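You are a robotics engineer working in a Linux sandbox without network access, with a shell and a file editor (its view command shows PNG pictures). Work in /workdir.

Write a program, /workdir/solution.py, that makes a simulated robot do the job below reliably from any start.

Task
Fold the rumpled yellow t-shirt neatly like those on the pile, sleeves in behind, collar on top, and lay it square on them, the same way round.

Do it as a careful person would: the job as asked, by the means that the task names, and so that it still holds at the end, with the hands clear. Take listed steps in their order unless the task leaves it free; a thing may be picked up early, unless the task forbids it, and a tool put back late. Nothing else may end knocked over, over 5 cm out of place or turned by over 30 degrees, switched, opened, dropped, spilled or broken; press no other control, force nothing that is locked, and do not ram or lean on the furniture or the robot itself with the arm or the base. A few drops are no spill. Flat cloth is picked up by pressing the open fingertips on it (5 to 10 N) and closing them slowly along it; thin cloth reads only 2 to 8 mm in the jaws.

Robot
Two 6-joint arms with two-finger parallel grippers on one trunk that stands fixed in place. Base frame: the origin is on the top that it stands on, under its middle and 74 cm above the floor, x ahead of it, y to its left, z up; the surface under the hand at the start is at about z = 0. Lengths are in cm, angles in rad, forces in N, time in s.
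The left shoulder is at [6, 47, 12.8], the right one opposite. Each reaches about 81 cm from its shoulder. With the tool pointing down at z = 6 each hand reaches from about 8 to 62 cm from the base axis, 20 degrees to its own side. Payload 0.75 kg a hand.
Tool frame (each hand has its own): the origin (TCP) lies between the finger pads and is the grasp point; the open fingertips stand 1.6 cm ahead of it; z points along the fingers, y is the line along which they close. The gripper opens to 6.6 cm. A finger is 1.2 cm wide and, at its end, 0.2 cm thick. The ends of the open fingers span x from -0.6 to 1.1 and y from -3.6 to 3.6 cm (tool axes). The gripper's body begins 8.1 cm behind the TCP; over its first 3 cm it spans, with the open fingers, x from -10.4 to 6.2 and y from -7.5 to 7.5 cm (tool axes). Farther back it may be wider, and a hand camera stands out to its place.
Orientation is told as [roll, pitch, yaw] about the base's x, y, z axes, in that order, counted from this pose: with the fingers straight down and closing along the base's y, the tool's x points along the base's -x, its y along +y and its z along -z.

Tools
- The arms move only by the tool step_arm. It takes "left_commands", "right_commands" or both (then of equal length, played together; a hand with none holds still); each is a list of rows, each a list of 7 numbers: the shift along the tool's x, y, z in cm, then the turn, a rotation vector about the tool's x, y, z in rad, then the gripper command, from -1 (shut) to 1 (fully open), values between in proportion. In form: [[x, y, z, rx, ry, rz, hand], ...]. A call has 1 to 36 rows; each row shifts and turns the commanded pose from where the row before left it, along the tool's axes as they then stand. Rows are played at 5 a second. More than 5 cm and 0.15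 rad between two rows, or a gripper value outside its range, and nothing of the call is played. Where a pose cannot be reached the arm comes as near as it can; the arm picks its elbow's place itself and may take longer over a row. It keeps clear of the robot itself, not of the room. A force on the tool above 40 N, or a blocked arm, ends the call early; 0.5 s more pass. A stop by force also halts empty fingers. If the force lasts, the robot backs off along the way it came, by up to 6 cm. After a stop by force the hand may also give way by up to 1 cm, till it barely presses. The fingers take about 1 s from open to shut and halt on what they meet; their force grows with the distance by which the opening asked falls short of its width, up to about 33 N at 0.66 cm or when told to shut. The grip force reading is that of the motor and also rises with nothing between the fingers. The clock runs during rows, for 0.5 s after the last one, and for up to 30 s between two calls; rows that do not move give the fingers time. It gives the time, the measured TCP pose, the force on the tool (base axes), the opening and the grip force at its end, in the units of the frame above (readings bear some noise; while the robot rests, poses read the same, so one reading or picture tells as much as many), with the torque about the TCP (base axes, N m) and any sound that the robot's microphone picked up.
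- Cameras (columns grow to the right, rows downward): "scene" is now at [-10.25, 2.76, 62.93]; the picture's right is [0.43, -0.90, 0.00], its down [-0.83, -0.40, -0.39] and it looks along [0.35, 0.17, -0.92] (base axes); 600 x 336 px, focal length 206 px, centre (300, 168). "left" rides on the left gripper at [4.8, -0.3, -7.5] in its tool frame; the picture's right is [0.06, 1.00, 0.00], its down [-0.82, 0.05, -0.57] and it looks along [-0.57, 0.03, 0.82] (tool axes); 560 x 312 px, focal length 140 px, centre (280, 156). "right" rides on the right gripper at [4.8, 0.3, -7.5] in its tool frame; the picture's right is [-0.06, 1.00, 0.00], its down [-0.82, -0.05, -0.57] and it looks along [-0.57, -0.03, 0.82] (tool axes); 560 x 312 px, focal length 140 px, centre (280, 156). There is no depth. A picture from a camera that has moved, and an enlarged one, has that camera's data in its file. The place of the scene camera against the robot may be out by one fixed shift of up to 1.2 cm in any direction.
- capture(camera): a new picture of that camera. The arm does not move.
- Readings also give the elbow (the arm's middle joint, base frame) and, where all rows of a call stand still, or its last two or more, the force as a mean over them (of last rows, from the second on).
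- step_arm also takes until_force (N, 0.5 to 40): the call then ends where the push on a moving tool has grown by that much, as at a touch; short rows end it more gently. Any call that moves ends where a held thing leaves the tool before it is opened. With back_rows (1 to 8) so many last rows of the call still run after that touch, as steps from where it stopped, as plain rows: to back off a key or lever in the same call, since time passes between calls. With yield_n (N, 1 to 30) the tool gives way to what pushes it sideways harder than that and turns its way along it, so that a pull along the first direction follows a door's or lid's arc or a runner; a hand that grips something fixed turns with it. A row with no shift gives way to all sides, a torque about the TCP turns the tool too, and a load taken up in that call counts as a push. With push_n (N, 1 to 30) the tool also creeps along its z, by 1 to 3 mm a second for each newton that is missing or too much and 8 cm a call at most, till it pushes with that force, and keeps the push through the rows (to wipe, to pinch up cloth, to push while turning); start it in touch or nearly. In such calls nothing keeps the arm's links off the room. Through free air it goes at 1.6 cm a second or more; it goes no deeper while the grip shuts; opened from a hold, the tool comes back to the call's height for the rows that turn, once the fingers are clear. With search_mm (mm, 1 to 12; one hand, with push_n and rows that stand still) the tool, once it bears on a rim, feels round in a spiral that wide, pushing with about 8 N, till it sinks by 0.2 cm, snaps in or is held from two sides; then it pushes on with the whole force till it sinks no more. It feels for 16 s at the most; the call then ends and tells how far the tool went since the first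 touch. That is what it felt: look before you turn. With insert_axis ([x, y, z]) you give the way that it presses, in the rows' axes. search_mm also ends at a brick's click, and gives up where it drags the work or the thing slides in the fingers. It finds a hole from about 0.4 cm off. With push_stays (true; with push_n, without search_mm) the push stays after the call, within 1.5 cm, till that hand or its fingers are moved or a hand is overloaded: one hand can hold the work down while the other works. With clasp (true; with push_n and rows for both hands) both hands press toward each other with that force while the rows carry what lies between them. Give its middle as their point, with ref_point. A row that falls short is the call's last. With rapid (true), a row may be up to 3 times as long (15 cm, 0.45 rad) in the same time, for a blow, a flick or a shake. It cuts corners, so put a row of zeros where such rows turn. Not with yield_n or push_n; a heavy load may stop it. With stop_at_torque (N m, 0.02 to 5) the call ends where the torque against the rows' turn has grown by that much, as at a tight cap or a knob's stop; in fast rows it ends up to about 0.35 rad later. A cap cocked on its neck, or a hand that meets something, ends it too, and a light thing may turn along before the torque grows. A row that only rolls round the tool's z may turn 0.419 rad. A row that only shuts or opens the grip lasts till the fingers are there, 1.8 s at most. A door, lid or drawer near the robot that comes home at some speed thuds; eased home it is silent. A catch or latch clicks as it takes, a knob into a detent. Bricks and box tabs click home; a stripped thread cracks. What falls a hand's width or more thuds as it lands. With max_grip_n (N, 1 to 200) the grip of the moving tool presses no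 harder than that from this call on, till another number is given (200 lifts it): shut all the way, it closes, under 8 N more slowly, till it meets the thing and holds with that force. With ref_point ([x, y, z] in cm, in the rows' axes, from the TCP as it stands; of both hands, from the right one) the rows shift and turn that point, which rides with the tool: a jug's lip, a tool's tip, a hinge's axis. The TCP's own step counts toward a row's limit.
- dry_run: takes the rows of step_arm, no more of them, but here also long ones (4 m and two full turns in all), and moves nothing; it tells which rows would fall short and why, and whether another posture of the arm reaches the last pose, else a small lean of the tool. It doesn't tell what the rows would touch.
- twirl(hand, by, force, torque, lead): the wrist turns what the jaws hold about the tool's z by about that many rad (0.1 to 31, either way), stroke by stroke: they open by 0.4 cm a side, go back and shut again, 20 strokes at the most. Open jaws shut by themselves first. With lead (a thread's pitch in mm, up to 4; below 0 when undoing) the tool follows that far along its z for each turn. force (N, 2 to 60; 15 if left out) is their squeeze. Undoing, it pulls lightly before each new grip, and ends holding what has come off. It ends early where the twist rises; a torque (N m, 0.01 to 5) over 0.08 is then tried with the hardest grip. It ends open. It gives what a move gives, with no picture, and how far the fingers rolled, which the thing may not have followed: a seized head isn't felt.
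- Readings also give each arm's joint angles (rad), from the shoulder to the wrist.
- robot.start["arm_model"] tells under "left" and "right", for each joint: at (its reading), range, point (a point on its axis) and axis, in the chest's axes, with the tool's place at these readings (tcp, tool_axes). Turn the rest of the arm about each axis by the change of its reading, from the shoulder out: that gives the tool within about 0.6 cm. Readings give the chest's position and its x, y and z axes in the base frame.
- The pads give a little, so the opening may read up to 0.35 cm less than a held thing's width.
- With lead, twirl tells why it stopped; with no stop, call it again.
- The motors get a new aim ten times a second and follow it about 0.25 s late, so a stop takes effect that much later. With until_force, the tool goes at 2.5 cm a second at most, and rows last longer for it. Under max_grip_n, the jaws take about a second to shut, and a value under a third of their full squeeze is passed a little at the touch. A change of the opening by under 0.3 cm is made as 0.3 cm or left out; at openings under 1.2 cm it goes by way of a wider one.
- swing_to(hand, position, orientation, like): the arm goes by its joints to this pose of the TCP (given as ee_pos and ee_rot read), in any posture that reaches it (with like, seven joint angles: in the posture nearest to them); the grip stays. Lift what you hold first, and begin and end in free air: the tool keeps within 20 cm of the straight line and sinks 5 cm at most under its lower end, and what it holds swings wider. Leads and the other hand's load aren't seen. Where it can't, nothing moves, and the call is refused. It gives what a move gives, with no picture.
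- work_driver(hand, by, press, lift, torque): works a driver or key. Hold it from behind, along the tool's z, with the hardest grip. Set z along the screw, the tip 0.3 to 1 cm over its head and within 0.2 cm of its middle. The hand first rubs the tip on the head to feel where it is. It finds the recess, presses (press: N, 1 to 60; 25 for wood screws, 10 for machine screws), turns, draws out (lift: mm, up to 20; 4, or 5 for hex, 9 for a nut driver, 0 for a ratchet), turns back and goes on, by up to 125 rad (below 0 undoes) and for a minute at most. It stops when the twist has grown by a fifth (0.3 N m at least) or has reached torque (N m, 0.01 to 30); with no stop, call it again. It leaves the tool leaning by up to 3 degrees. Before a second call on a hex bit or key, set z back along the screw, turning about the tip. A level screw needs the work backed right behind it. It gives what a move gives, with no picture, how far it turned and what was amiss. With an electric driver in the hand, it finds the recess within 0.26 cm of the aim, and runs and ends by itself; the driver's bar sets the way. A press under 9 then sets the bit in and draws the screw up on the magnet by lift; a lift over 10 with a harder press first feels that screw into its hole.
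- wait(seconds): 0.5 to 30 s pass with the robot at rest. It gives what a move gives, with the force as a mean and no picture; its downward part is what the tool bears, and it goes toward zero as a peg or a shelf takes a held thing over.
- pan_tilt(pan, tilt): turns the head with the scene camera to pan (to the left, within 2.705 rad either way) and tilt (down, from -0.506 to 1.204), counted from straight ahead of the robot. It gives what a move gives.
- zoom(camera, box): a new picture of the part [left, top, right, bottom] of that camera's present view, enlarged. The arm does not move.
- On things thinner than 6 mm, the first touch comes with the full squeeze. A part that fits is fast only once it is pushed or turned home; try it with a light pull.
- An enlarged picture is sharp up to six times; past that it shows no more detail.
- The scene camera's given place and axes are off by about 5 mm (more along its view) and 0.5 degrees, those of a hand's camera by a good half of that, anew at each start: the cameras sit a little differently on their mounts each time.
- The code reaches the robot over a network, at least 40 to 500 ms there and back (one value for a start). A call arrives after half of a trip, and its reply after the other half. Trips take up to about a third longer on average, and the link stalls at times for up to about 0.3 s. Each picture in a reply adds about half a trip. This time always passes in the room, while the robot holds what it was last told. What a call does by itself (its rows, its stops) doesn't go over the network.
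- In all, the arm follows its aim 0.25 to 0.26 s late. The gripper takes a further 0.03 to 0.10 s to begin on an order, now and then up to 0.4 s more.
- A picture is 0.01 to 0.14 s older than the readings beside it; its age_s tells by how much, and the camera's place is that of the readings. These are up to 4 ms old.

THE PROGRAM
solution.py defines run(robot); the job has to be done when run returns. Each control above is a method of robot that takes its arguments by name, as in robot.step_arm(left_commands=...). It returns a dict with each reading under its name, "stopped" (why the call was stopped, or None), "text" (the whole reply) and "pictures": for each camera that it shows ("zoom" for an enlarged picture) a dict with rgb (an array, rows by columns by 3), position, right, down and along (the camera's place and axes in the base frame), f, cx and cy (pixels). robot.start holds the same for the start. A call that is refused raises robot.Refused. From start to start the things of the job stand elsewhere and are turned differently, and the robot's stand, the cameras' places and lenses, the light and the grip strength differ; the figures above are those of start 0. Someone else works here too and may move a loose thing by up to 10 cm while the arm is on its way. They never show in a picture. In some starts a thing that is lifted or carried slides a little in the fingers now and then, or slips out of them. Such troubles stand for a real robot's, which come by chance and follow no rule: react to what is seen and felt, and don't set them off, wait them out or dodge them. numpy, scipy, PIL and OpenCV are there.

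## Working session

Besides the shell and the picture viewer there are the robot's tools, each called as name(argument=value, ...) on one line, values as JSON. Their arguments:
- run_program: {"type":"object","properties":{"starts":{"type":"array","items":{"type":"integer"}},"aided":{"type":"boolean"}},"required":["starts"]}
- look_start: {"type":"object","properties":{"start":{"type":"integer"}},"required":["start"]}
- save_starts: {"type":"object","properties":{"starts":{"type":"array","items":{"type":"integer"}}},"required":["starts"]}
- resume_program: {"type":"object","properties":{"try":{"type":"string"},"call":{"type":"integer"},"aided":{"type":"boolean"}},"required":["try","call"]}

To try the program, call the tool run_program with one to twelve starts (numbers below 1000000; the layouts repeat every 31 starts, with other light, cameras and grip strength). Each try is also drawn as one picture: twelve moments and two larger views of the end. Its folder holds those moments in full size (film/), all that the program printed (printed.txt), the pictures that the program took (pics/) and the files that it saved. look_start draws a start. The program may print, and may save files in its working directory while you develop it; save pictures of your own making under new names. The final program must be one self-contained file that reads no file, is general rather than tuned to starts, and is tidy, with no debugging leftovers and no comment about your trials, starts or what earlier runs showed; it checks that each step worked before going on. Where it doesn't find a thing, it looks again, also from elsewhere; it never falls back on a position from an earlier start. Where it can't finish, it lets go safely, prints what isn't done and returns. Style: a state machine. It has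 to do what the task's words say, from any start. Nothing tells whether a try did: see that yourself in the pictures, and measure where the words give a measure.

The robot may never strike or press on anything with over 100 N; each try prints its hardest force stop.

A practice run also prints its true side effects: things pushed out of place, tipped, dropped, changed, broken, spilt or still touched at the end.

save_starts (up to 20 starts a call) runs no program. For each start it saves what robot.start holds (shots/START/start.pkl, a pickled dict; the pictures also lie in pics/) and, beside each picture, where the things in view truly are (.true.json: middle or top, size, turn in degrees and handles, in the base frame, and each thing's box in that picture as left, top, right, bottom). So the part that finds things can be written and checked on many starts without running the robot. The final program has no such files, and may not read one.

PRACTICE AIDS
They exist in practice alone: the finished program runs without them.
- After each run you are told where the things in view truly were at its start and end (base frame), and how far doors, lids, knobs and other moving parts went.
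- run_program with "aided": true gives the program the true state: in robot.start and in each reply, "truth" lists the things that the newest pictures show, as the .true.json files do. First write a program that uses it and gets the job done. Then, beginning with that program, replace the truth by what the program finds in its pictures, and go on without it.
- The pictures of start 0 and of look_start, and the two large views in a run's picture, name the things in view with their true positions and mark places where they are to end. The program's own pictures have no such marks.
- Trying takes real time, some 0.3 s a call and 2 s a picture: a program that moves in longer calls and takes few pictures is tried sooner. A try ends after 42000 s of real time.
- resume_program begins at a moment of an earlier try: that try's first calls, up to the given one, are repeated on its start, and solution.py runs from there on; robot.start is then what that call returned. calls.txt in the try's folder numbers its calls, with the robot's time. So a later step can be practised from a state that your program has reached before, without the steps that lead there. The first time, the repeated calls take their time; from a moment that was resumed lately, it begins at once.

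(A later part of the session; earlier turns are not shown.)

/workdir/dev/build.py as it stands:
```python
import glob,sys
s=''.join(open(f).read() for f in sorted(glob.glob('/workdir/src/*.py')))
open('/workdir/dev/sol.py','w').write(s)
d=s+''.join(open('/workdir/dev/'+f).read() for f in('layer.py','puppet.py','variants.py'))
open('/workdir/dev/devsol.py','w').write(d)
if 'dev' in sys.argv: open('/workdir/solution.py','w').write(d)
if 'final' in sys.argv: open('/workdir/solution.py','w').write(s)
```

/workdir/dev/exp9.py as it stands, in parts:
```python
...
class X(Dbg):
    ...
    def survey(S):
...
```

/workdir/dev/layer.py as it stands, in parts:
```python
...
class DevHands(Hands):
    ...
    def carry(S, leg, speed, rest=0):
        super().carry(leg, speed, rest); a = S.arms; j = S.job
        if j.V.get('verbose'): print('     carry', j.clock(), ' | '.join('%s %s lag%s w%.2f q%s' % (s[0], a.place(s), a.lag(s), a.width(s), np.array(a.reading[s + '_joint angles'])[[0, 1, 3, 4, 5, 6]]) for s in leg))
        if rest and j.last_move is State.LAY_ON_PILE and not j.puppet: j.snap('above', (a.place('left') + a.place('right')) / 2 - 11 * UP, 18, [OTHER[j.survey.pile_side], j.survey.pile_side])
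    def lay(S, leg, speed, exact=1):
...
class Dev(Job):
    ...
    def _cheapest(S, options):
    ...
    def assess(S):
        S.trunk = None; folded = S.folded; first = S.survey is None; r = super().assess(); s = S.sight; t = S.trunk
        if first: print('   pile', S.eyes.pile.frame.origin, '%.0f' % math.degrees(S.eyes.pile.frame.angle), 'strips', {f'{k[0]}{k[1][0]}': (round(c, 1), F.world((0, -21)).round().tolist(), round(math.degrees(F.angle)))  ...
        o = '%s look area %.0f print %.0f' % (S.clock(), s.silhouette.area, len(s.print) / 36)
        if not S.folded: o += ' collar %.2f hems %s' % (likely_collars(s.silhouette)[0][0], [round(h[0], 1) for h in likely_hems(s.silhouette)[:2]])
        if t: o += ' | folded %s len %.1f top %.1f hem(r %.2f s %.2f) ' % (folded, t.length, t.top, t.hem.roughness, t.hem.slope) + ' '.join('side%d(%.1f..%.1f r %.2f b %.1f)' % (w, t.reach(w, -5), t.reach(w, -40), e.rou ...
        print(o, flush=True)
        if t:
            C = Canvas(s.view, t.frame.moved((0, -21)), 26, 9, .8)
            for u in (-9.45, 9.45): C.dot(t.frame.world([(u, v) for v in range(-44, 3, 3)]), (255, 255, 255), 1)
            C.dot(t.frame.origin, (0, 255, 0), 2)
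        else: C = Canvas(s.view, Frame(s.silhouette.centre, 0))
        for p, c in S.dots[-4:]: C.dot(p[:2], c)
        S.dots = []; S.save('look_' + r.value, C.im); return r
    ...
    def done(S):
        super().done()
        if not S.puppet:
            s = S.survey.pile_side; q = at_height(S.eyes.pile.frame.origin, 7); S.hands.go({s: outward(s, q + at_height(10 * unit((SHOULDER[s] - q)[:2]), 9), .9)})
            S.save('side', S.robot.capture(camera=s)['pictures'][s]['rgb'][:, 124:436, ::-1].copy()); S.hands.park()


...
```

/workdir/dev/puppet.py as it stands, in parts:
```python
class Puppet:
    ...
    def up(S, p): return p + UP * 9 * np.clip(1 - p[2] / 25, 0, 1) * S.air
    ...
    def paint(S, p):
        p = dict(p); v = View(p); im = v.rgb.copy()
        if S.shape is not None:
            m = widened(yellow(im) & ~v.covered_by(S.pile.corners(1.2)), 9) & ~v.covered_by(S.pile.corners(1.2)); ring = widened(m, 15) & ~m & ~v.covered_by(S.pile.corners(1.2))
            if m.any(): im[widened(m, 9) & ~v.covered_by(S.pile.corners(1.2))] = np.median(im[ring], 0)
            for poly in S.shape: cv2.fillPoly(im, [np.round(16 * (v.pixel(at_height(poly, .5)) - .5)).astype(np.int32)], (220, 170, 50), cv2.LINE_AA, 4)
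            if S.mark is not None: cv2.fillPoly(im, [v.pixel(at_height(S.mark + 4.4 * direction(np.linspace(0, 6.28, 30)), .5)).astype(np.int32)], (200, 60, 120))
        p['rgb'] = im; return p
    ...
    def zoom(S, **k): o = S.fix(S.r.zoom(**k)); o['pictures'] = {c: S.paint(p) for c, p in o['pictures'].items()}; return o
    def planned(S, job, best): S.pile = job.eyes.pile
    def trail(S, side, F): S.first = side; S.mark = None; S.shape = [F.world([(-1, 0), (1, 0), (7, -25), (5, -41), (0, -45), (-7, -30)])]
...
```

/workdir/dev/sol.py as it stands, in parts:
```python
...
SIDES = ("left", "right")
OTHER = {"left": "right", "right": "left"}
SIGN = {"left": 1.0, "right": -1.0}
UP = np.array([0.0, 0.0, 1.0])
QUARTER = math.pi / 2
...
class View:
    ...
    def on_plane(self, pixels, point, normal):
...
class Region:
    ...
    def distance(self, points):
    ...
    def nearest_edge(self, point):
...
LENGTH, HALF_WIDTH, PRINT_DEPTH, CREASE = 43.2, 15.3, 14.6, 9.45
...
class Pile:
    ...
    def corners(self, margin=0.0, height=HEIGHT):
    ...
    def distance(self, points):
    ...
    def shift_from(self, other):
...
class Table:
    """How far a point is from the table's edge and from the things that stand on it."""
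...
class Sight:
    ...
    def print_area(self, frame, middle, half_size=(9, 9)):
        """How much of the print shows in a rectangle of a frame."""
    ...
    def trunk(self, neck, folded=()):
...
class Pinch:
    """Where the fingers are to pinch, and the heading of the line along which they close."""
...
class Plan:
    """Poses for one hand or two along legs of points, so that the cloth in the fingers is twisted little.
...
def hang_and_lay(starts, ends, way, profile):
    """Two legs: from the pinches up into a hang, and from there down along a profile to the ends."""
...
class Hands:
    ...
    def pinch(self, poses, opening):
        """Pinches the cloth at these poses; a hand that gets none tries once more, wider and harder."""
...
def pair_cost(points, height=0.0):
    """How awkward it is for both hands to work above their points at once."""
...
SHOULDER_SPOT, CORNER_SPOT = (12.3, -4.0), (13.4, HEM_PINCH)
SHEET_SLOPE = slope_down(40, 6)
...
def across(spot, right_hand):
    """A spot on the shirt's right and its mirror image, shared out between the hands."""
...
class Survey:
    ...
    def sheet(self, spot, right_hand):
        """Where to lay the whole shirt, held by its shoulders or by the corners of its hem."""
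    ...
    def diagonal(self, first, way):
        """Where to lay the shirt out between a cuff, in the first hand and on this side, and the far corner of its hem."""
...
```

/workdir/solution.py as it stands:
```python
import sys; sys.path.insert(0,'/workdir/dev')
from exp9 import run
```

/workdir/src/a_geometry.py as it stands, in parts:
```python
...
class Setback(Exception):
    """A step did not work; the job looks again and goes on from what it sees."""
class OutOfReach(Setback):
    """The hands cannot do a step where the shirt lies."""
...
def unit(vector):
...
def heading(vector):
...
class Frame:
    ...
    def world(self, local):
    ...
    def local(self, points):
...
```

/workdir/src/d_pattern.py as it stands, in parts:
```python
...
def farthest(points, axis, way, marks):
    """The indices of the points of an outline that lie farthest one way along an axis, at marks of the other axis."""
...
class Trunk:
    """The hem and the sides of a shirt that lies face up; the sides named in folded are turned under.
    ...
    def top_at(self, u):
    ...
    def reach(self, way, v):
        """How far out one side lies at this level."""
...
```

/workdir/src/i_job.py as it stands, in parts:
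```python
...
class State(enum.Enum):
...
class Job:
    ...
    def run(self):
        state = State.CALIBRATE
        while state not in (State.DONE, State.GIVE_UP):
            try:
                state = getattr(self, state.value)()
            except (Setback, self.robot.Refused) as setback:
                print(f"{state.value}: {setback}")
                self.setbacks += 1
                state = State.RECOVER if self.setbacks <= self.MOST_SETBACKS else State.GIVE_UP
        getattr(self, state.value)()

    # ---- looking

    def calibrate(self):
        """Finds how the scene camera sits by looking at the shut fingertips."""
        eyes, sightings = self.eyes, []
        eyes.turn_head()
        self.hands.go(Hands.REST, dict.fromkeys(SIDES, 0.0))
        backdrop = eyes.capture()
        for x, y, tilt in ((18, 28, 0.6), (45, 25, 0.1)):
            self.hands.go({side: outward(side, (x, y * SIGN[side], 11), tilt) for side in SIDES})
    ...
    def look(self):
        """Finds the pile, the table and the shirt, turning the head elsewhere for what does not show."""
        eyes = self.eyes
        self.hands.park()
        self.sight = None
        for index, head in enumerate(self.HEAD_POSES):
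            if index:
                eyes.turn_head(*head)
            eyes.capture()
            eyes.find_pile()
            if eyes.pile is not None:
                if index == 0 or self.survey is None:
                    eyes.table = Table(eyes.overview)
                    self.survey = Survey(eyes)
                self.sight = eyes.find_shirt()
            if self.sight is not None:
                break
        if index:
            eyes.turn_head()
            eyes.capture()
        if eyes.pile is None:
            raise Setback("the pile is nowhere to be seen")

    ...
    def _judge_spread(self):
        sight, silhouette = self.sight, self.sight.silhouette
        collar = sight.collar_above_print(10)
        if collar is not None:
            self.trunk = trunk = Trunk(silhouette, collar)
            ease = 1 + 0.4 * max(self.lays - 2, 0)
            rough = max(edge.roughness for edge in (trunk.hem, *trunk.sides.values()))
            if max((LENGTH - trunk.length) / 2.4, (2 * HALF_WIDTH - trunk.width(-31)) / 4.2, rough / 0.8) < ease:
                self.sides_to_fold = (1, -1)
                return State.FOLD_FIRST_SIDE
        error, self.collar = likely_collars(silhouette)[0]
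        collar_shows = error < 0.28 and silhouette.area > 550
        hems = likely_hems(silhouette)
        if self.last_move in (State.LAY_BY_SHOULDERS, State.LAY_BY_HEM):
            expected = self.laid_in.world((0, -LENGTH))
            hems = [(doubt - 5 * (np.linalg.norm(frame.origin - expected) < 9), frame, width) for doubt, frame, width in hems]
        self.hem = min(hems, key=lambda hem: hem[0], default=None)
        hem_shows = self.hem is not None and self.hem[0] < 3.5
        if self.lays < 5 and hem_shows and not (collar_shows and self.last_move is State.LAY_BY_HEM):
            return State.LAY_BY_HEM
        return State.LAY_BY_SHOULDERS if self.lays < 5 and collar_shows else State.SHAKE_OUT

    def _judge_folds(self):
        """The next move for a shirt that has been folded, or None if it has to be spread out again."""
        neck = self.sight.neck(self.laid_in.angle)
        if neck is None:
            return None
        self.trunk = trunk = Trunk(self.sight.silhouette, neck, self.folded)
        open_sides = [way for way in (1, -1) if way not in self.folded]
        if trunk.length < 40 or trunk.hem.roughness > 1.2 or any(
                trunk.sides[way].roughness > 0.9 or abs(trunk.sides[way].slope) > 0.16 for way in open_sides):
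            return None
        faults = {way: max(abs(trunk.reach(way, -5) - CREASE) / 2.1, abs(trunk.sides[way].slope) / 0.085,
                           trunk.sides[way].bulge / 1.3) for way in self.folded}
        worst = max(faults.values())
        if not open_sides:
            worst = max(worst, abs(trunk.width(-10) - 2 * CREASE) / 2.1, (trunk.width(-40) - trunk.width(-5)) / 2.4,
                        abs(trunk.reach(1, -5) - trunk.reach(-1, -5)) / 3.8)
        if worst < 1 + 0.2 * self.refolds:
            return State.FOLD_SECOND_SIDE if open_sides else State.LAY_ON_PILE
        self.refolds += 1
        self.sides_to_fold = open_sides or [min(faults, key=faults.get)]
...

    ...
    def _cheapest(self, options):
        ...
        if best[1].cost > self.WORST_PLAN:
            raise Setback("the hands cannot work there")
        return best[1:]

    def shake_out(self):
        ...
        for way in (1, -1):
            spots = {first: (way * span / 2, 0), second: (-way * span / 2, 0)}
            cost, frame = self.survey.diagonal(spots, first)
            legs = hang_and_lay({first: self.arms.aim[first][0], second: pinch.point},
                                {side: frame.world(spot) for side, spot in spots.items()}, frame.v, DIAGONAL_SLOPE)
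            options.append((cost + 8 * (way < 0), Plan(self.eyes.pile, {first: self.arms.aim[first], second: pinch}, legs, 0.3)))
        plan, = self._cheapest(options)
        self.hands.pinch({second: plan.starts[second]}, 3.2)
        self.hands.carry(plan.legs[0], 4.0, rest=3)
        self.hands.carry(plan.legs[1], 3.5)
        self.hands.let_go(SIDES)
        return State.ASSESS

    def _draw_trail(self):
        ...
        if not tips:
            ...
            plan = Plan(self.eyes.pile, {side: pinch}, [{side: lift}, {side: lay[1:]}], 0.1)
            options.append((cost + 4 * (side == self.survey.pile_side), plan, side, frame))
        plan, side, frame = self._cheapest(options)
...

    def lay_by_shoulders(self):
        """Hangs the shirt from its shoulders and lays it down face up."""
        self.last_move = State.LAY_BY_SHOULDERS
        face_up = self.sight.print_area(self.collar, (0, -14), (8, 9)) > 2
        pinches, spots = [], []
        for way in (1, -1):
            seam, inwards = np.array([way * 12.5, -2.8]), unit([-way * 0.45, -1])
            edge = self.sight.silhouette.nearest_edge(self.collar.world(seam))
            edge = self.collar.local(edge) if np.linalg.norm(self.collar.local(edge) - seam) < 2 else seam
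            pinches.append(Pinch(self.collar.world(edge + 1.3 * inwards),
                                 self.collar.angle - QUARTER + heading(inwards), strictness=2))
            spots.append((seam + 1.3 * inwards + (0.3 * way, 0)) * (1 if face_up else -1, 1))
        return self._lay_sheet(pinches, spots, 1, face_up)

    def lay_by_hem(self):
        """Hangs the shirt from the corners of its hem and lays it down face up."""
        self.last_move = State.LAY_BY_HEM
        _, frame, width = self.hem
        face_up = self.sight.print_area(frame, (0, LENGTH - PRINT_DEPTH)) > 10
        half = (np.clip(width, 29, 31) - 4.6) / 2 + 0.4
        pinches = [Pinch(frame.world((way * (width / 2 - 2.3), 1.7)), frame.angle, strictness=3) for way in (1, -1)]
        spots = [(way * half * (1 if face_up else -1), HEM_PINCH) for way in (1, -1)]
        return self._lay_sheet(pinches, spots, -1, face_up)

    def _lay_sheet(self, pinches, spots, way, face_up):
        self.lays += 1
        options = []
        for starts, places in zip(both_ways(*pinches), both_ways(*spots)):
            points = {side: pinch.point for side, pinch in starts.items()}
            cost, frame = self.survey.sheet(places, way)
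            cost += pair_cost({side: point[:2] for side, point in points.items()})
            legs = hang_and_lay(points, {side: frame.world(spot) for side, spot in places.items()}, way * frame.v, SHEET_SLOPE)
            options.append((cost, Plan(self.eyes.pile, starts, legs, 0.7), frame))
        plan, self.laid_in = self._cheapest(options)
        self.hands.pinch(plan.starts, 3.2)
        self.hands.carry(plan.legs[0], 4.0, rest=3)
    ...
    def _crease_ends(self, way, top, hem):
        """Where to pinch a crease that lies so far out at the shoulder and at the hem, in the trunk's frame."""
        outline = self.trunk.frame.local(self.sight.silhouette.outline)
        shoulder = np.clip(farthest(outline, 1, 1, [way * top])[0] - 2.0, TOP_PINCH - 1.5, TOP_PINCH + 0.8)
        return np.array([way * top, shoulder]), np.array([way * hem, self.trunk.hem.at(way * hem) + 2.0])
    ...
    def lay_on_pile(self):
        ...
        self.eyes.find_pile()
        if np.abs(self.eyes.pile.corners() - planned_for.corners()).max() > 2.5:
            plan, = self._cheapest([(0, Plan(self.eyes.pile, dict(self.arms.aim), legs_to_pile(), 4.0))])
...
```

View /workdir/view/a.png

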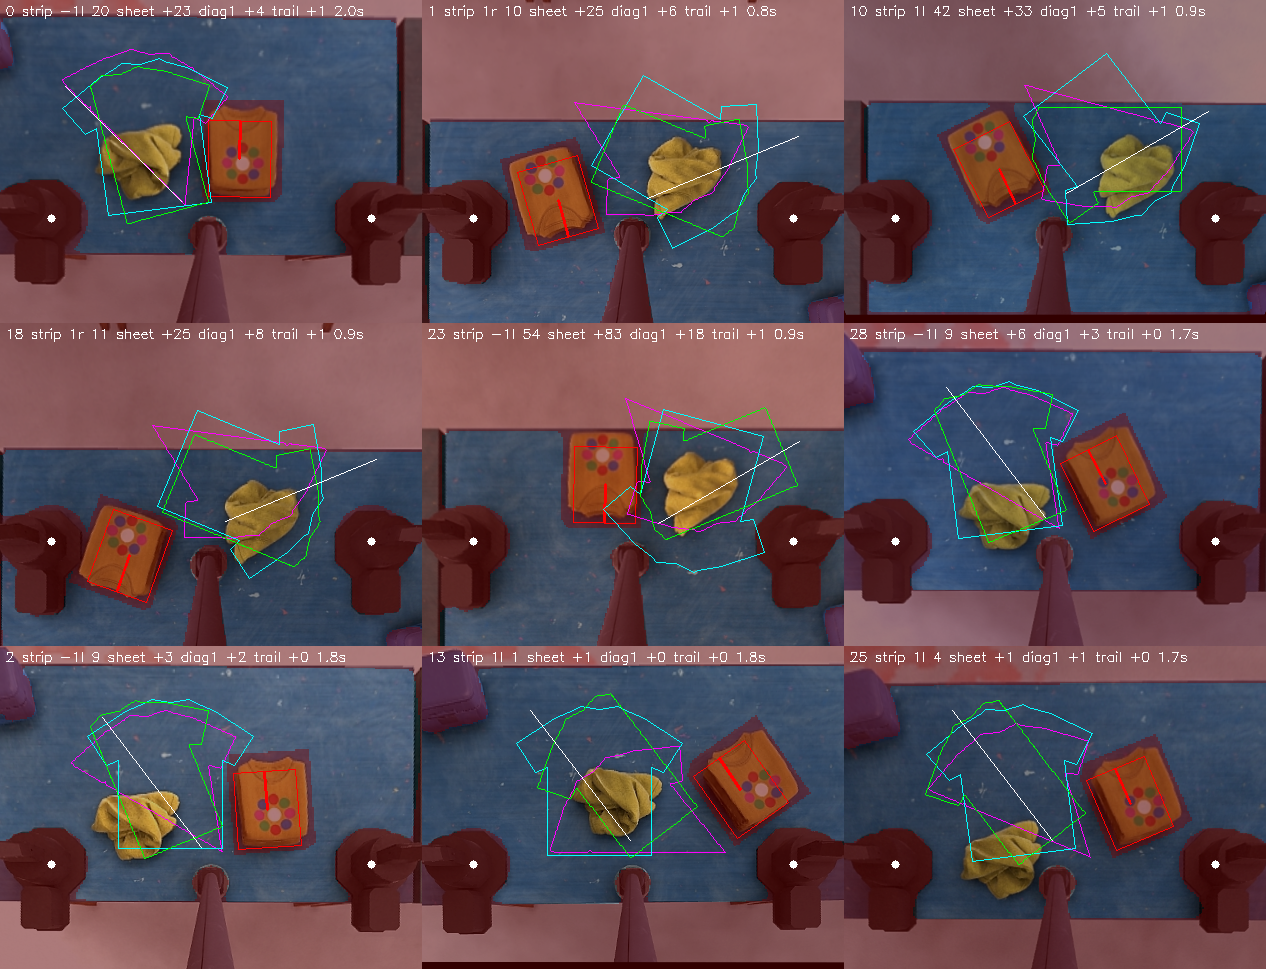

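```bash
cd /workdir; cat > dev/ed.py <<'EOF'
def sub(path,a,b,cnt=1):
    s=open('/workdir/'+path).read(); assert a in s,(path,a); open('/workdir/'+path,'w').write(s.replace(a,b,cnt))
def between(path,a,b,new):
    s=open('/workdir/'+path).read(); i=s.index(a); j=s.index(b,i) if b else len(s); open('/workdir/'+path,'w').write(s[:i]+new+s[j:])
EOF
python - <<'EOF'
import sys; sys.path.insert(0,'dev')
from ed import *
J='src/i_job.py'
sub(J,'''                state = getattr(self, state.value)()
            except (Setback, self.robot.Refused) as setback:
                print(f"{state.value}: {setback}")
                self.setbacks += 1
                state = State.RECOVER if self.setbacks <= self.MOST_SETBACKS else State.GIVE_UP
        getattr(self, state.value)()
''','''                state = getattr(self, state.value)()
            except (Setback, self.robot.Refused) as setback:
                print(f"{state.value}: {setback}")
                state = self._after(setback, state)
        getattr(self, state.value)()

    def _after(self, setback, state):
        """A shirt that lies out of the hands' reach is laid elsewhere; after other setbacks they are freed first."""
        self.setbacks += 1
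        if self.setbacks > self.MOST_SETBACKS:
            return State.GIVE_UP
        if not isinstance(setback, OutOfReach) or state is State.SHAKE_OUT or any(map(self.arms.holds_cloth, SIDES)):
            return State.RECOVER
        self.sides_to_fold = (1, -1)
        return State.FOLD_FIRST_SIDE if state in (State.FOLD_SECOND_SIDE, State.LAY_ON_PILE) else State.SHAKE_OUT
''')
sub(J,'''                if index == 0 or self.survey is None:
                    eyes.table = Table(eyes.overview)
''','''                if self.survey is None or eyes.pile.shift_from(self.survey.pile) > 2:
                    eyes.table = Table(eyes.overview)
''')
between(J,'''            self.trunk = trunk = Trunk(silhouette, collar)''','''        error, self.collar =''','''            self.trunk = trunk = sight.trunk(collar)
            self.sides_to_fold = [way for way, side in trunk.sides.items() if side.seen]
            faults = [(LENGTH - trunk.length) / 2.4, (2 * HALF_WIDTH - trunk.width(-31)) / 4.2,
                      abs(trunk.frame.local(sight.print_middle)[0]) / 2.0]
            faults += [edge.roughness / 0.8 for edge in (trunk.hem, *trunk.sides.values())]
            if trunk.hem.seen and self.sides_to_fold and max(faults) < 1 + 0.4 * max(self.lays - 2, 0):
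                return State.FOLD_FIRST_SIDE
''')
sub(J,'''Trunk(self.sight.silhouette, neck, self.folded)''','''self.sight.trunk(neck, self.folded)''')
sub(J,'''raise Setback("the hands cannot work there")''','''raise OutOfReach("the hands cannot work there")''')
sub(J,'''            spots = {first: (way * span / 2, 0), second: (-way * span / 2, 0)}
            cost, frame = self.survey.diagonal(spots, first)
''','''            spots = across((way * span / 2, 0), first)
            cost, frame = self.survey.diagonal(first, way)
''')
sub(J,"(cost + 8 * (way < 0), Plan","(cost, Plan")
sub(J,"(cost + 4 * (side == self.survey.pile_side), plan, side, frame)","(cost + 4 * (SIGN[side] * self.eyes.pile.frame.origin[1] > 0), plan, side, frame)")
between(J,'''        self.last_move = State.LAY_BY_SHOULDERS
''','''        self.hands.carry(plan.legs[0], 4.0, rest=3)
        self.hands.carry(plan.legs[1], 3.5)
        if face_up''','''        face_up = self.sight.print_area(self.collar, (0, -14), (8, 9)) > 2
        pinches = []
        for way in (1, -1):
            seam, inwards = np.array([way * 12.5, -2.8]), unit([-way * 0.45, -1])
            edge = self.collar.local(self.sight.silhouette.nearest_edge(self.collar.world(seam)))
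            edge = edge if np.linalg.norm(edge - seam) < 2 else seam
            pinches.append(Pinch(self.collar.world(edge + 1.3 * inwards),
                                 self.collar.angle - QUARTER + heading(inwards), strictness=2))
        return self._lay_sheet(State.LAY_BY_SHOULDERS, pinches, face_up)

    def lay_by_hem(self):
        """Hangs the shirt from the corners of its hem and lays it down face up."""
        _, frame, width = self.hem
        face_up = self.sight.print_area(frame, (0, LENGTH - PRINT_DEPTH)) > 10
        pinches = [Pinch(frame.world((way * (width / 2 - 2.3), 1.7)), frame.angle, strictness=3) for way in (1, -1)]
        return self._lay_sheet(State.LAY_BY_HEM, pinches, face_up)

    def _lay_sheet(self, move, pinches, face_up):
        """Lifts the shirt by two pinches, the first on its right as it lies, and draws it out over the table."""
        spot, way = (SHOULDER_SPOT, 1) if move is State.LAY_BY_SHOULDERS else (CORNER_SPOT, -1)
        options = []
        for hand in SIDES:
            starts = dict(zip((hand, OTHER[hand]), pinches if face_up else pinches[::-1]))
            points = {side: pinch.point for side, pinch in starts.items()}
            cost, frame = self.survey.sheet(spot, hand)
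            cost += pair_cost({side: point[:2] for side, point in points.items()})
            ends = {side: frame.world(end) for side, end in across(spot, hand).items()}
            options.append((cost, Plan(self.eyes.pile, starts, hang_and_lay(points, ends, way * frame.v, SHEET_SLOPE), 0.7), frame))
        plan, frame = self._cheapest(options)
        self.hands.pinch(plan.starts, 3.2)
        self.last_move, self.laid_in, self.lays = move, frame, self.lays + 1
''')
sub(J,'''        outline = self.trunk.frame.local(self.sight.silhouette.outline)
        shoulder = np.clip(farthest(outline, 1, 1, [way * top])[0] - 2.0,''','''        shoulder = np.clip(self.trunk.top_at(way * top) - 2.0,''')
sub(J,"np.abs(self.eyes.pile.corners() - planned_for.corners()).max() > 2.5","self.eyes.pile.shift_from(planned_for) > 2.5")
sub('dev/layer.py',"[OTHER[j.survey.pile_side], j.survey.pile_side]","SIDES")
sub('dev/layer.py',"s = S.survey.pile_side;","s = 'left' if S.eyes.pile.frame.origin[1] > 0 else 'right';")
sub('dev/layer.py',"'side%d(%.1f..%.1f r %.2f b %.1f)' % (w, t.reach(w, -5), t.reach(w, -40), e.roughness, e.bulge)","'side%d(%.1f..%.1f r %.2f b %.1f%s)' % (w, t.reach(w, -5), t.reach(w, -40), e.roughness, e.bulge, '' if e.seen else ' unseen')")
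# the puppet's shirt is cut at the table's edge
sub('dev/puppet.py',"            if S.mark is not None:","""            off = S.table.top.distance(v.on_plane(np.stack(np.indices(im.shape[:2])[::-1], -1) + .5, .5 * UP, UP)) > 0.2; im[off] = v.rgb[off]
            if S.mark is not None:""")
sub('dev/puppet.py',"S.pile = job.eyes.pile","S.pile = job.eyes.pile; S.table = job.eyes.table")
EOF
python dev/build.py; for s in 0 1 10 18 23 28; do timeout 500 python dev/fake.py $s 2>&1 | grep -v "press \|laid \|CALIB\|CHECK\|DONE\|pile \[\|look area 3" | sed -e 's/collar.*| folded/|/' | cut -c1-200; done
```

```text
===== 0
[4] 2s/1 SHAKE_OUT
   plan [(48.5, 0.3), (36.3, 6.3)] ['right', ([54.0, -23.0], -68)] {'r': [(62, 25), (53, 96), (30, 36)]}
   plan [(26.5, 1.1), (35.8, 1.0)] [] {'r': [(30, 36), (32, 60), (52, 24)], 'l': [(-67, 25), (-53, 24), (-33, 12)]}
[21] 39s/4 look area 1065 print 62 | () len 33.3 top 2.0 hem(r 7.91 s -0.34) side-1(26.5..0.1 r 0.07 b 0.1) side1(32.1..-3.2 r 1.35 b 1.7) print [ -3.  -11.8]
[21] 39s/4 LAY_BY_SHOULDERS
   plan [(25.7, 3.2), (149.9, 639.8)] [([35.0, 22.0], 150)] {'l': [(-83, 15), (-75, 84), (-65, 24)], 'r': [(125, 25), (77, 84), (88, 36)]}
[33] 65s/5 look area 1472 print 62 | () len 43.5 top 0.6 hem(r 0.07 s -0.00) side-1(15.4..15.4 r 0.03 b 0.1) side1(15.5..15.4 r 0.03 b 0.1) print [  0.  -14.8]
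[33] 65s/5 FOLD_FIRST_SIDE
   plan [(179.4, 971.4), (285.8, 1697.6), (21.4, 9.6), (43.8, 9.3)] [-1, ([28.0, 21.0], 15)] {'l': [(-30, 0), (-162, 84), (-157, 12)], 'r': [(5, 40), (-67, 24), (-40, 48)]}
[44] 91s/7 look area 1147 print 63 | folded (-1,) len 43.5 top 0.7 hem(r 0.04 s -0.00) side-1(9.5..9.7 r 0.02 b 0.0) side1(15.3..15.3 r 0.04 b 0.1) print [ -0.  -14.8]
[44] 91s/7 FOLD_SECOND_SIDE
   plan [(0.0, 0.9), (29.3, 1104.6)] [] {'l': [(14, 0), (13, 0), (10, 0)], 'r': [(15, 5), (20, 60), (20, 12)]}
[54] 110s/8 look area 833 print 62 | folded (-1, 1) len 43.5 top 0.7 hem(r 0.04 s 0.00) side-1(9.4..9.4 r 0.04 b 0.1) side1(9.7..9.8 r 0.05 b 0.1) print [  0.2 -14.8]
[54] 110s/8 LAY_ON_PILE
   plan [(0.0, 2.1)] [] {'l': [(-74, 30), (-74, 36), (-88, 48), (-91, 36)], 'r': [(104, 35), (100, 72), (85, 48), (87, 36)]}
The shirt lies folded on the pile.
===== 1
[4] 1s/1 SHAKE_OUT
   plan [(65.9, 2.9), (42.7, 0.7)] ['right', ([22.0, -29.0], -68)] {'r': [(7, 0), (36, 72), (21, 12)]}
   plan [(41.8, 0.3), (57.9, 1.5)] [] {'r': [(21, 12), (28, 12), (29, 0)], 'l': [(-78, 10), (-94, 12), (-78, 12)]}
[21] 36s/3 look area 974 print 61 | () len 43.2 top 0.7 hem(r 0.00 s 0.00) side-1(15.3..15.3 r 0.00 b -0.0 unseen) side1(15.3..15.3 r 0.02 b 0.0) print [ -0.1 -12.2]
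[21] 36s/3 LAY_BY_SHOULDERS
   plan [(37.2, 2.9), (101.5, 227.8)] [([24.0, -15.0], -120)] {'l': [(-128, 40), (-95, 48), (-106, 48)], 'r': [(-25, 0), (15, 84), (20, 12)]}
[32] 62s/4 look area 1218 print 62 | () len 43.4 top 0.7 hem(r 0.02 s 0.00) side-1(15.3..15.3 r 0.00 b -0.0 unseen) side1(15.2..15.3 r 0.03 b 0.1) print [ -0.1 -14.8]
[32] 62s/4 FOLD_FIRST_SIDE
   plan [(53.7, 8.4), (10.1, 1.5)] [1, ([17.0, -12.0], -112)] {'r': [(60, 0), (66, 12), (63, 0)], 'l': [(-119, 0), (-97, 84), (-84, 24)]}
[43] 85s/5 look area 1120 print 62 | folded (1,) len 43.4 top 0.7 hem(r 0.03 s 0.00) side-1(15.3..15.3 r 0.04 b 0.1) side1(9.5..9.8 r 0.03 b 0.1) print [  0.1 -14.7]
[43] 85s/5 FOLD_SECOND_SIDE
   plan [(94.4, 516.3), (0.8, 0.3)] [] {'l': [(-113, 0), (-110, 0), (-108, 0)], 'r': [(69, 0), (68, 0), (70, 0)]}
[52] 104s/5 look area 831 print 62 | folded (1, -1) len 43.4 top 0.7 hem(r 0.02 s 0.00) side-1(9.5..9.5 r 0.04 b 0.1) side1(9.5..9.6 r 0.03 b 0.1) print [  0.  -14.7]
[52] 104s/5 LAY_ON_PILE
   plan [(0.0, 6.1)] [] {'l': [(-175, 15), (-161, 60), (166, 48), (177, 12)], 'r': [(151, 30), (147, 36), (91, 60), (85, 36)]}
The shirt lies folded on the pile.
===== 10
[4] 1s/1 SHAKE_OUT
   plan [(64.3, 7.9), (80.0, 0.6)] ['left', ([25.0, -4.0], 22)] {'l': [(-63, 30), (-16, 96), (-48, 24)]}
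   plan [(56.6, 2.2), (58.0, 0.6)] [] {'l': [(-48, 24), (-36, 24), (-45, 12)], 'r': [(22, 0), (75, 0), (59, 12)]}
[20] 36s/3 look area 1042 print 0 collar 0.14 hems [16.0, 18.7]
[20] 36s/3 LAY_BY_SHOULDERS
   plan [(79.8, 2.0), (46.2, 5.6)] [([17.0, -20.0], 0)] {'r': [(55, 10), (111, 24), (103, 12)], 'l': [(-160, 15), (-69, 84), (-68, 24)]}
[32] 61s/4 look area 1373 print 62 collar 0.42 hems [0.0, 17.3]
[32] 61s/4 LAY_BY_HEM
   plan [(213.0, 722.7), (133.7, 20.0)] [([17.0, -22.0], -7)] {'r': [(75, 10), (68, 36), (73, 12)], 'l': [(-10, 45), (-42, 96), (-58, 48)]}
[43] 88s/5 look area 1469 print 63 | () len 43.4 top 0.6 hem(r 0.04 s 0.00) side-1(15.4..15.4 r 0.05 b 0.1) side1(15.6..15.4 r 0.05 b 0.1) print [ -0.  -14.8]
[43] 88s/5 FOLD_FIRST_SIDE
   plan [(189.1, 1033.9), (128.5, 166.7), (28.3, 5.8), (82.2, 12.6)] [-1, ([23.0, -20.0], 112)] {'l': [(-34, 40), (65, 48), (51, 12)], 'r': [(2, 50), (115, 60), (113, 0)]}
[54] 114s/6 look area 1109 print 62 | folded (-1,) len 43.4 top 0.7 hem(r 0.03 s -0.00) side-1(9.5..9.6 r 0.04 b 0.1) side1(15.3..15.3 r 0.03 b 0.1) print [ -0.1 -14.8]
[54] 114s/6 FOLD_SECOND_SIDE
   plan [(0.0, 0.7), (243.4, 5052.7)] [] {'l': [(-68, 0), (-69, 12), (-69, 12)], 'r': [(-66, 0), (-62, 0), (-62, 0)]}
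[65] 135s/7 look area 829 print 62 | folded (-1, 1) len 43.4 top 0.7 hem(r 0.04 s 0.00) side-1(9.5..9.5 r 0.03 b 0.1) side1(9.5..9.5 r 0.04 b 0.1) print [  0.  -14.7]
[65] 135s/7 LAY_ON_PILE
   plan [(0.0, 9.1)] [] {'l': [(-105, 50), (-105, 48), (-16, 36), (-18, 24)], 'r': [(21, 30), (18, 36), (104, 48), (101, 48)]}
The shirt lies folded on the pile.
===== 18
[4] 1s/1 SHAKE_OUT
   plan [(65.6, 1.2), (45.4, 0.9)] ['right', ([22.0, -29.0], -68)] {'r': [(141, 35), (101, 84), (46, 24)]}
   plan [(44.4, 0.2), (50.5, 0.6)] [] {'r': [(46, 24), (37, 24), (39, 0)], 'l': [(-78, 10), (-94, 12), (-78, 12)]}
[22] 38s/2 look area 905 print 62 | () len 43.2 top 0.7 hem(r 0.00 s 0.00) side-1(15.3..15.3 r 0.00 b -0.0 unseen) side1(15.3..15.3 r 0.03 b 0.0) print [ -0.1 -12.1]
[22] 38s/2 LAY_BY_SHOULDERS
   plan [(37.8, 4.8), (107.5, 547.0)] [([22.0, -11.0], -112)] {'l': [(-123, 40), (-89, 36), (-107, 48)], 'r': [(-35, 0), (-38, 84), (-22, 12)]}
[33] 64s/3 look area 1226 print 62 | () len 43.5 top 0.7 hem(r 0.03 s -0.00) side-1(15.3..15.3 r 0.00 b -0.0 unseen) side1(15.4..15.3 r 0.04 b 0.1) print [ -0.  -14.8]
[33] 64s/3 FOLD_FIRST_SIDE
   plan [(57.5, 8.4), (10.7, 1.0)] [1, ([15.0, -10.0], -112)] {'r': [(70, 0), (70, 12), (72, 0)], 'l': [(-113, 0), (-112, 72), (-122, 24)]}
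[45] 89s/4 look area 1128 print 61 | folded (1,) len 43.4 top 0.7 hem(r 0.03 s -0.00) side-1(15.4..15.3 r 0.03 b 0.1) side1(9.6..9.5 r 0.03 b 0.1) print [  0.  -14.7]
[45] 89s/4 FOLD_SECOND_SIDE
   plan [(74.5, 259.6), (0.6, 0.3)] [] {'l': [(-109, 0), (-108, 0), (-109, 0)], 'r': [(67, 0), (67, 0), (68, 0)]}
[54] 107s/5 look area 831 print 62 | folded (1, -1) len 43.4 top 0.7 hem(r 0.03 s -0.00) side-1(9.5..9.5 r 0.04 b 0.1) side1(9.6..9.6 r 0.03 b 0.1) print [  0.  -14.8]
[54] 107s/5 LAY_ON_PILE
   plan [(0.0, 12.7)] [] {'l': [(-168, 5), (-153, 48), (148, 36), (158, 12)], 'r': [(156, 30), (158, 36), (81, 84), (77, 36)]}
The shirt lies folded on the pile.
===== 23
[4] 1s/1 SHAKE_OUT
   plan [(116.0, 61.3), (155.7, 0.6)] ['right', ([25.0, -31.0], -60)] {'r': [(13, 0), (38, 72), (21, 24)]}
   plan [(154.6, 0.6), (192.0, 0.8)] [] {'r': [(21, 24), (11, 24), (19, 0)], 'l': [(-73, 15), (-97, 24), (-74, 24)]}
[21] 37s/2 look area 942 print 62 | () len 23.8 top 2.4 hem(r 1.57 s 0.00) side-1(25.5..2.8 r 0.07 b 0.2) side1(9.9..40.0 r 0.14 b 0.3) print [ -3.8 -11.5]
[21] 37s/2 LAY_BY_SHOULDERS
   plan [(142.0, 39.1), (222.6, 1030.9)] [([19.0, -18.0], 165)] {'l': [(-90, 15), (-74, 96), (-30, 24)], 'r': [(125, 15), (89, 36), (91, 12)]}
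[32] 62s/3 look area 1309 print 62 | () len 43.2 top 0.7 hem(r 0.00 s 0.00) side-1(15.4..15.4 r 0.03 b 0.0) side1(15.3..15.5 r 0.03 b 0.0) print [  0.  -14.8]
[32] 62s/3 LAY_BY_HEM
   plan [(113.3, 1.5), (333.0, 2957.5)] [([19.0, -20.0], 165)] {'l': [(-86, 25), (-85, 60), (-73, 48)], 'r': [(81, 10), (56, 24), (37, 0)]}
[44] 88s/4 look area 1330 print 62 | () len 43.2 top 0.7 hem(r 0.00 s 0.00) side-1(15.5..15.4 r 0.03 b 0.1) side1(15.3..15.4 r 0.03 b 0.1) print [ -0.  -14.8]
[44] 88s/4 LAY_BY_SHOULDERS
   plan [(143.2, 41.0), (162.5, 280.9)] [([19.0, -18.0], 165)] {'l': [(-10, 20), (-24, 96), (-30, 24)], 'r': [(103, 10), (89, 36), (91, 12)]}
[55] 112s/4 look area 1309 print 62 | () len 43.2 top 0.7 hem(r 0.00 s 0.00) side-1(15.4..15.4 r 0.03 b 0.0) side1(15.3..15.5 r 0.03 b 0.0) print [  0.  -14.8]
[55] 112s/4 LAY_BY_HEM
   plan [(113.3, 1.5), (333.0, 2957.5)] [([19.0, -20.0], 165)] {'l': [(-86, 25), (-85, 60), (-73, 48)], 'r': [(81, 10), (56, 24), (37, 0)]}
[67] 138s/5 look area 1330 print 62 | () len 43.2 top 0.7 hem(r 0.00 s 0.00) side-1(15.5..15.4 r 0.03 b 0.1) side1(15.3..15.4 r 0.03 b 0.1) print [ -0.  -14.8]
[67] 138s/5 LAY_BY_SHOULDERS
   plan [(143.2, 41.0), (162.5, 280.9)] [([19.0, -18.0], 165)] {'l': [(-10, 20), (-24, 96), (-30, 24)], 'r': [(103, 10), (89, 36), (91, 12)]}
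[78] 163s/6 look area 1309 print 62 | () len 43.2 top 0.7 hem(r 0.00 s 0.00) side-1(15.4..15.4 r 0.03 b 0.0) side1(15.3..15.5 r 0.03 b 0.0) print [  0.  -14.8]
[78] 163s/6 SHAKE_OUT
   plan [(116.0, 1616.1), (155.7, 0.7)] ['right', ([25.0, -31.0], -60)] {'r': [(-40, 0), (8, 72), (11, 12)]}
   plan [(154.6, 0.6), (192.0, 0.8)] [] {'r': [(11, 12), (6, 12), (14, 12)], 'l': [(-73, 15), (-97, 24), (-74, 24)]}
[97] 201s/7 look area 942 print 62 | () len 23.8 top 2.4 hem(r 1.57 s 0.00) side-1(25.5..2.8 r 0.07 b 0.2) side1(9.9..40.0 r 0.14 b 0.3) print [ -3.8 -11.5]
[97] 201s/7 LAY_BY_SHOULDERS
   plan [(142.0, 39.1), (222.6, 1030.9)] [([19.0, -18.0], 165)] {'l': [(-90, 15), (-74, 96), (-30, 24)], 'r': [(125, 15), (89, 36), (91, 12)]}
[108] 226s/8 look area 1309 print 62 | () len 43.2 top 0.7 hem(r 0.00 s 0.00) side-1(15.4..15.4 r 0.03 b 0.0) side1(15.3..15.5 r 0.03 b 0.0) print [  0.  -14.8]
[108] 226s/8 LAY_BY_HEM
   plan [(113.3, 1.5), (333.0, 2957.5)] [([19.0, -20.0], 165)] {'l': [(-86, 25), (-85, 60), (-73, 48)], 'r': [(81, 10), (56, 24), (37, 0)]}
[120] 252s/9 look area 1330 print 62 | () len 43.2 top 0.7 hem(r 0.00 s 0.00) side-1(15.5..15.4 r 0.03 b 0.1) side1(15.3..15.4 r 0.03 b 0.1) print [ -0.  -14.8]
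[120] 252s/9 LAY_BY_SHOULDERS
   plan [(143.2, 41.0), (162.5, 280.9)] [([19.0, -18.0], 165)] {'l': [(-10, 20), (-24, 96), (-30, 24)], 'r': [(103, 10), (89, 36), (91, 12)]}
[131] 276s/10 look area 1309 print 62 | () len 43.2 top 0.7 hem(r 0.00 s 0.00) side-1(15.4..15.4 r 0.03 b 0.0) side1(15.3..15.5 r 0.03 b 0.0) print [  0.  -14.8]
[131] 276s/10 GIVE_UP
Not done: the shirt does not lie neatly folded on the pile.
===== 28
[4] 1s/1 SHAKE_OUT
   plan [(18.5, 0.3), (21.0, 1.8)] ['left', ([34.0, 19.0], 38)] {'l': [(-62, 0), (-63, 72), (-43, 24)]}
   plan [(18.2, 0.4), (27.4, 0.3)] [] {'l': [(-43, 24), (-16, 60), (-16, 24)], 'r': [(33, 0), (60, 24), (54, 0)]}
[21] 36s/3 look area 1068 print 62 | () len 36.0 top 2.0 hem(r 8.19 s -0.70) side-1(26.3..0.5 r 0.05 b 0.1) side1(30.8..-1.3 r 1.59 b 2.2) print [ -3.  -11.8]
[21] 36s/3 LAY_BY_SHOULDERS
   plan [(219.6, 1741.0), (17.5, 1.1)] [([31.0, 16.0], 7)] {'r': [(73, 45), (73, 48), (71, 48)], 'l': [(-52, 10), (-49, 24), (-37, 12)]}
[32] 61s/4 look area 1467 print 62 | () len 43.4 top 0.8 hem(r 0.04 s 0.00) side-1(15.4..15.4 r 0.04 b 0.1) side1(15.4..15.4 r 0.04 b 0.1) print [  0.  -14.8]
[32] 61s/4 FOLD_FIRST_SIDE
   plan [(22.6, 9.0), (50.5, 5.1), (13.5, 12.5), (170.8, 1026.5)] [-1, ([30.0, 19.0], 22)] {'l': [(5, 0), (17, 84), (12, 12)], 'r': [(72, 40), (85, 36), (89, 36)]}
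[44] 87s/5 look area 1149 print 62 | folded (-1,) len 43.5 top 0.7 hem(r 0.04 s -0.00) side-1(9.4..9.6 r 0.04 b 0.1) side1(15.4..15.3 r 0.03 b 0.1) print [  0.  -14.8]
[44] 87s/5 FOLD_SECOND_SIDE
   plan [(0.0, 0.7), (43.8, 1272.4)] [] {'l': [(21, 0), (17, 0), (16, 0)], 'r': [(25, 0), (30, 48), (31, 12)]}
[54] 106s/6 look area 830 print 62 | folded (-1, 1) len 43.4 top 0.7 hem(r 0.05 s 0.00) side-1(9.7..9.7 r 0.04 b 0.1) side1(9.4..9.4 r 0.04 b 0.1) print [ -0.1 -14.7]
[54] 106s/6 LAY_ON_PILE
   plan [(0.0, 2.9)] [] {'l': [(-72, 30), (-70, 36), (-67, 48), (-66, 36)], 'r': [(107, 35), (104, 72), (107, 48), (107, 36)]}
The shirt lies folded on the pile.
```

```bash
cd /workdir; cat > dev/variants.py <<'EOF'


BASE = dict(air=1, verbose=1, TIME_LIMIT=200, MOST_SETBACKS=3)
VAR = {30: dict(hem=1)}
EOF
python dev/build.py dev
```

```text
(no output)
```

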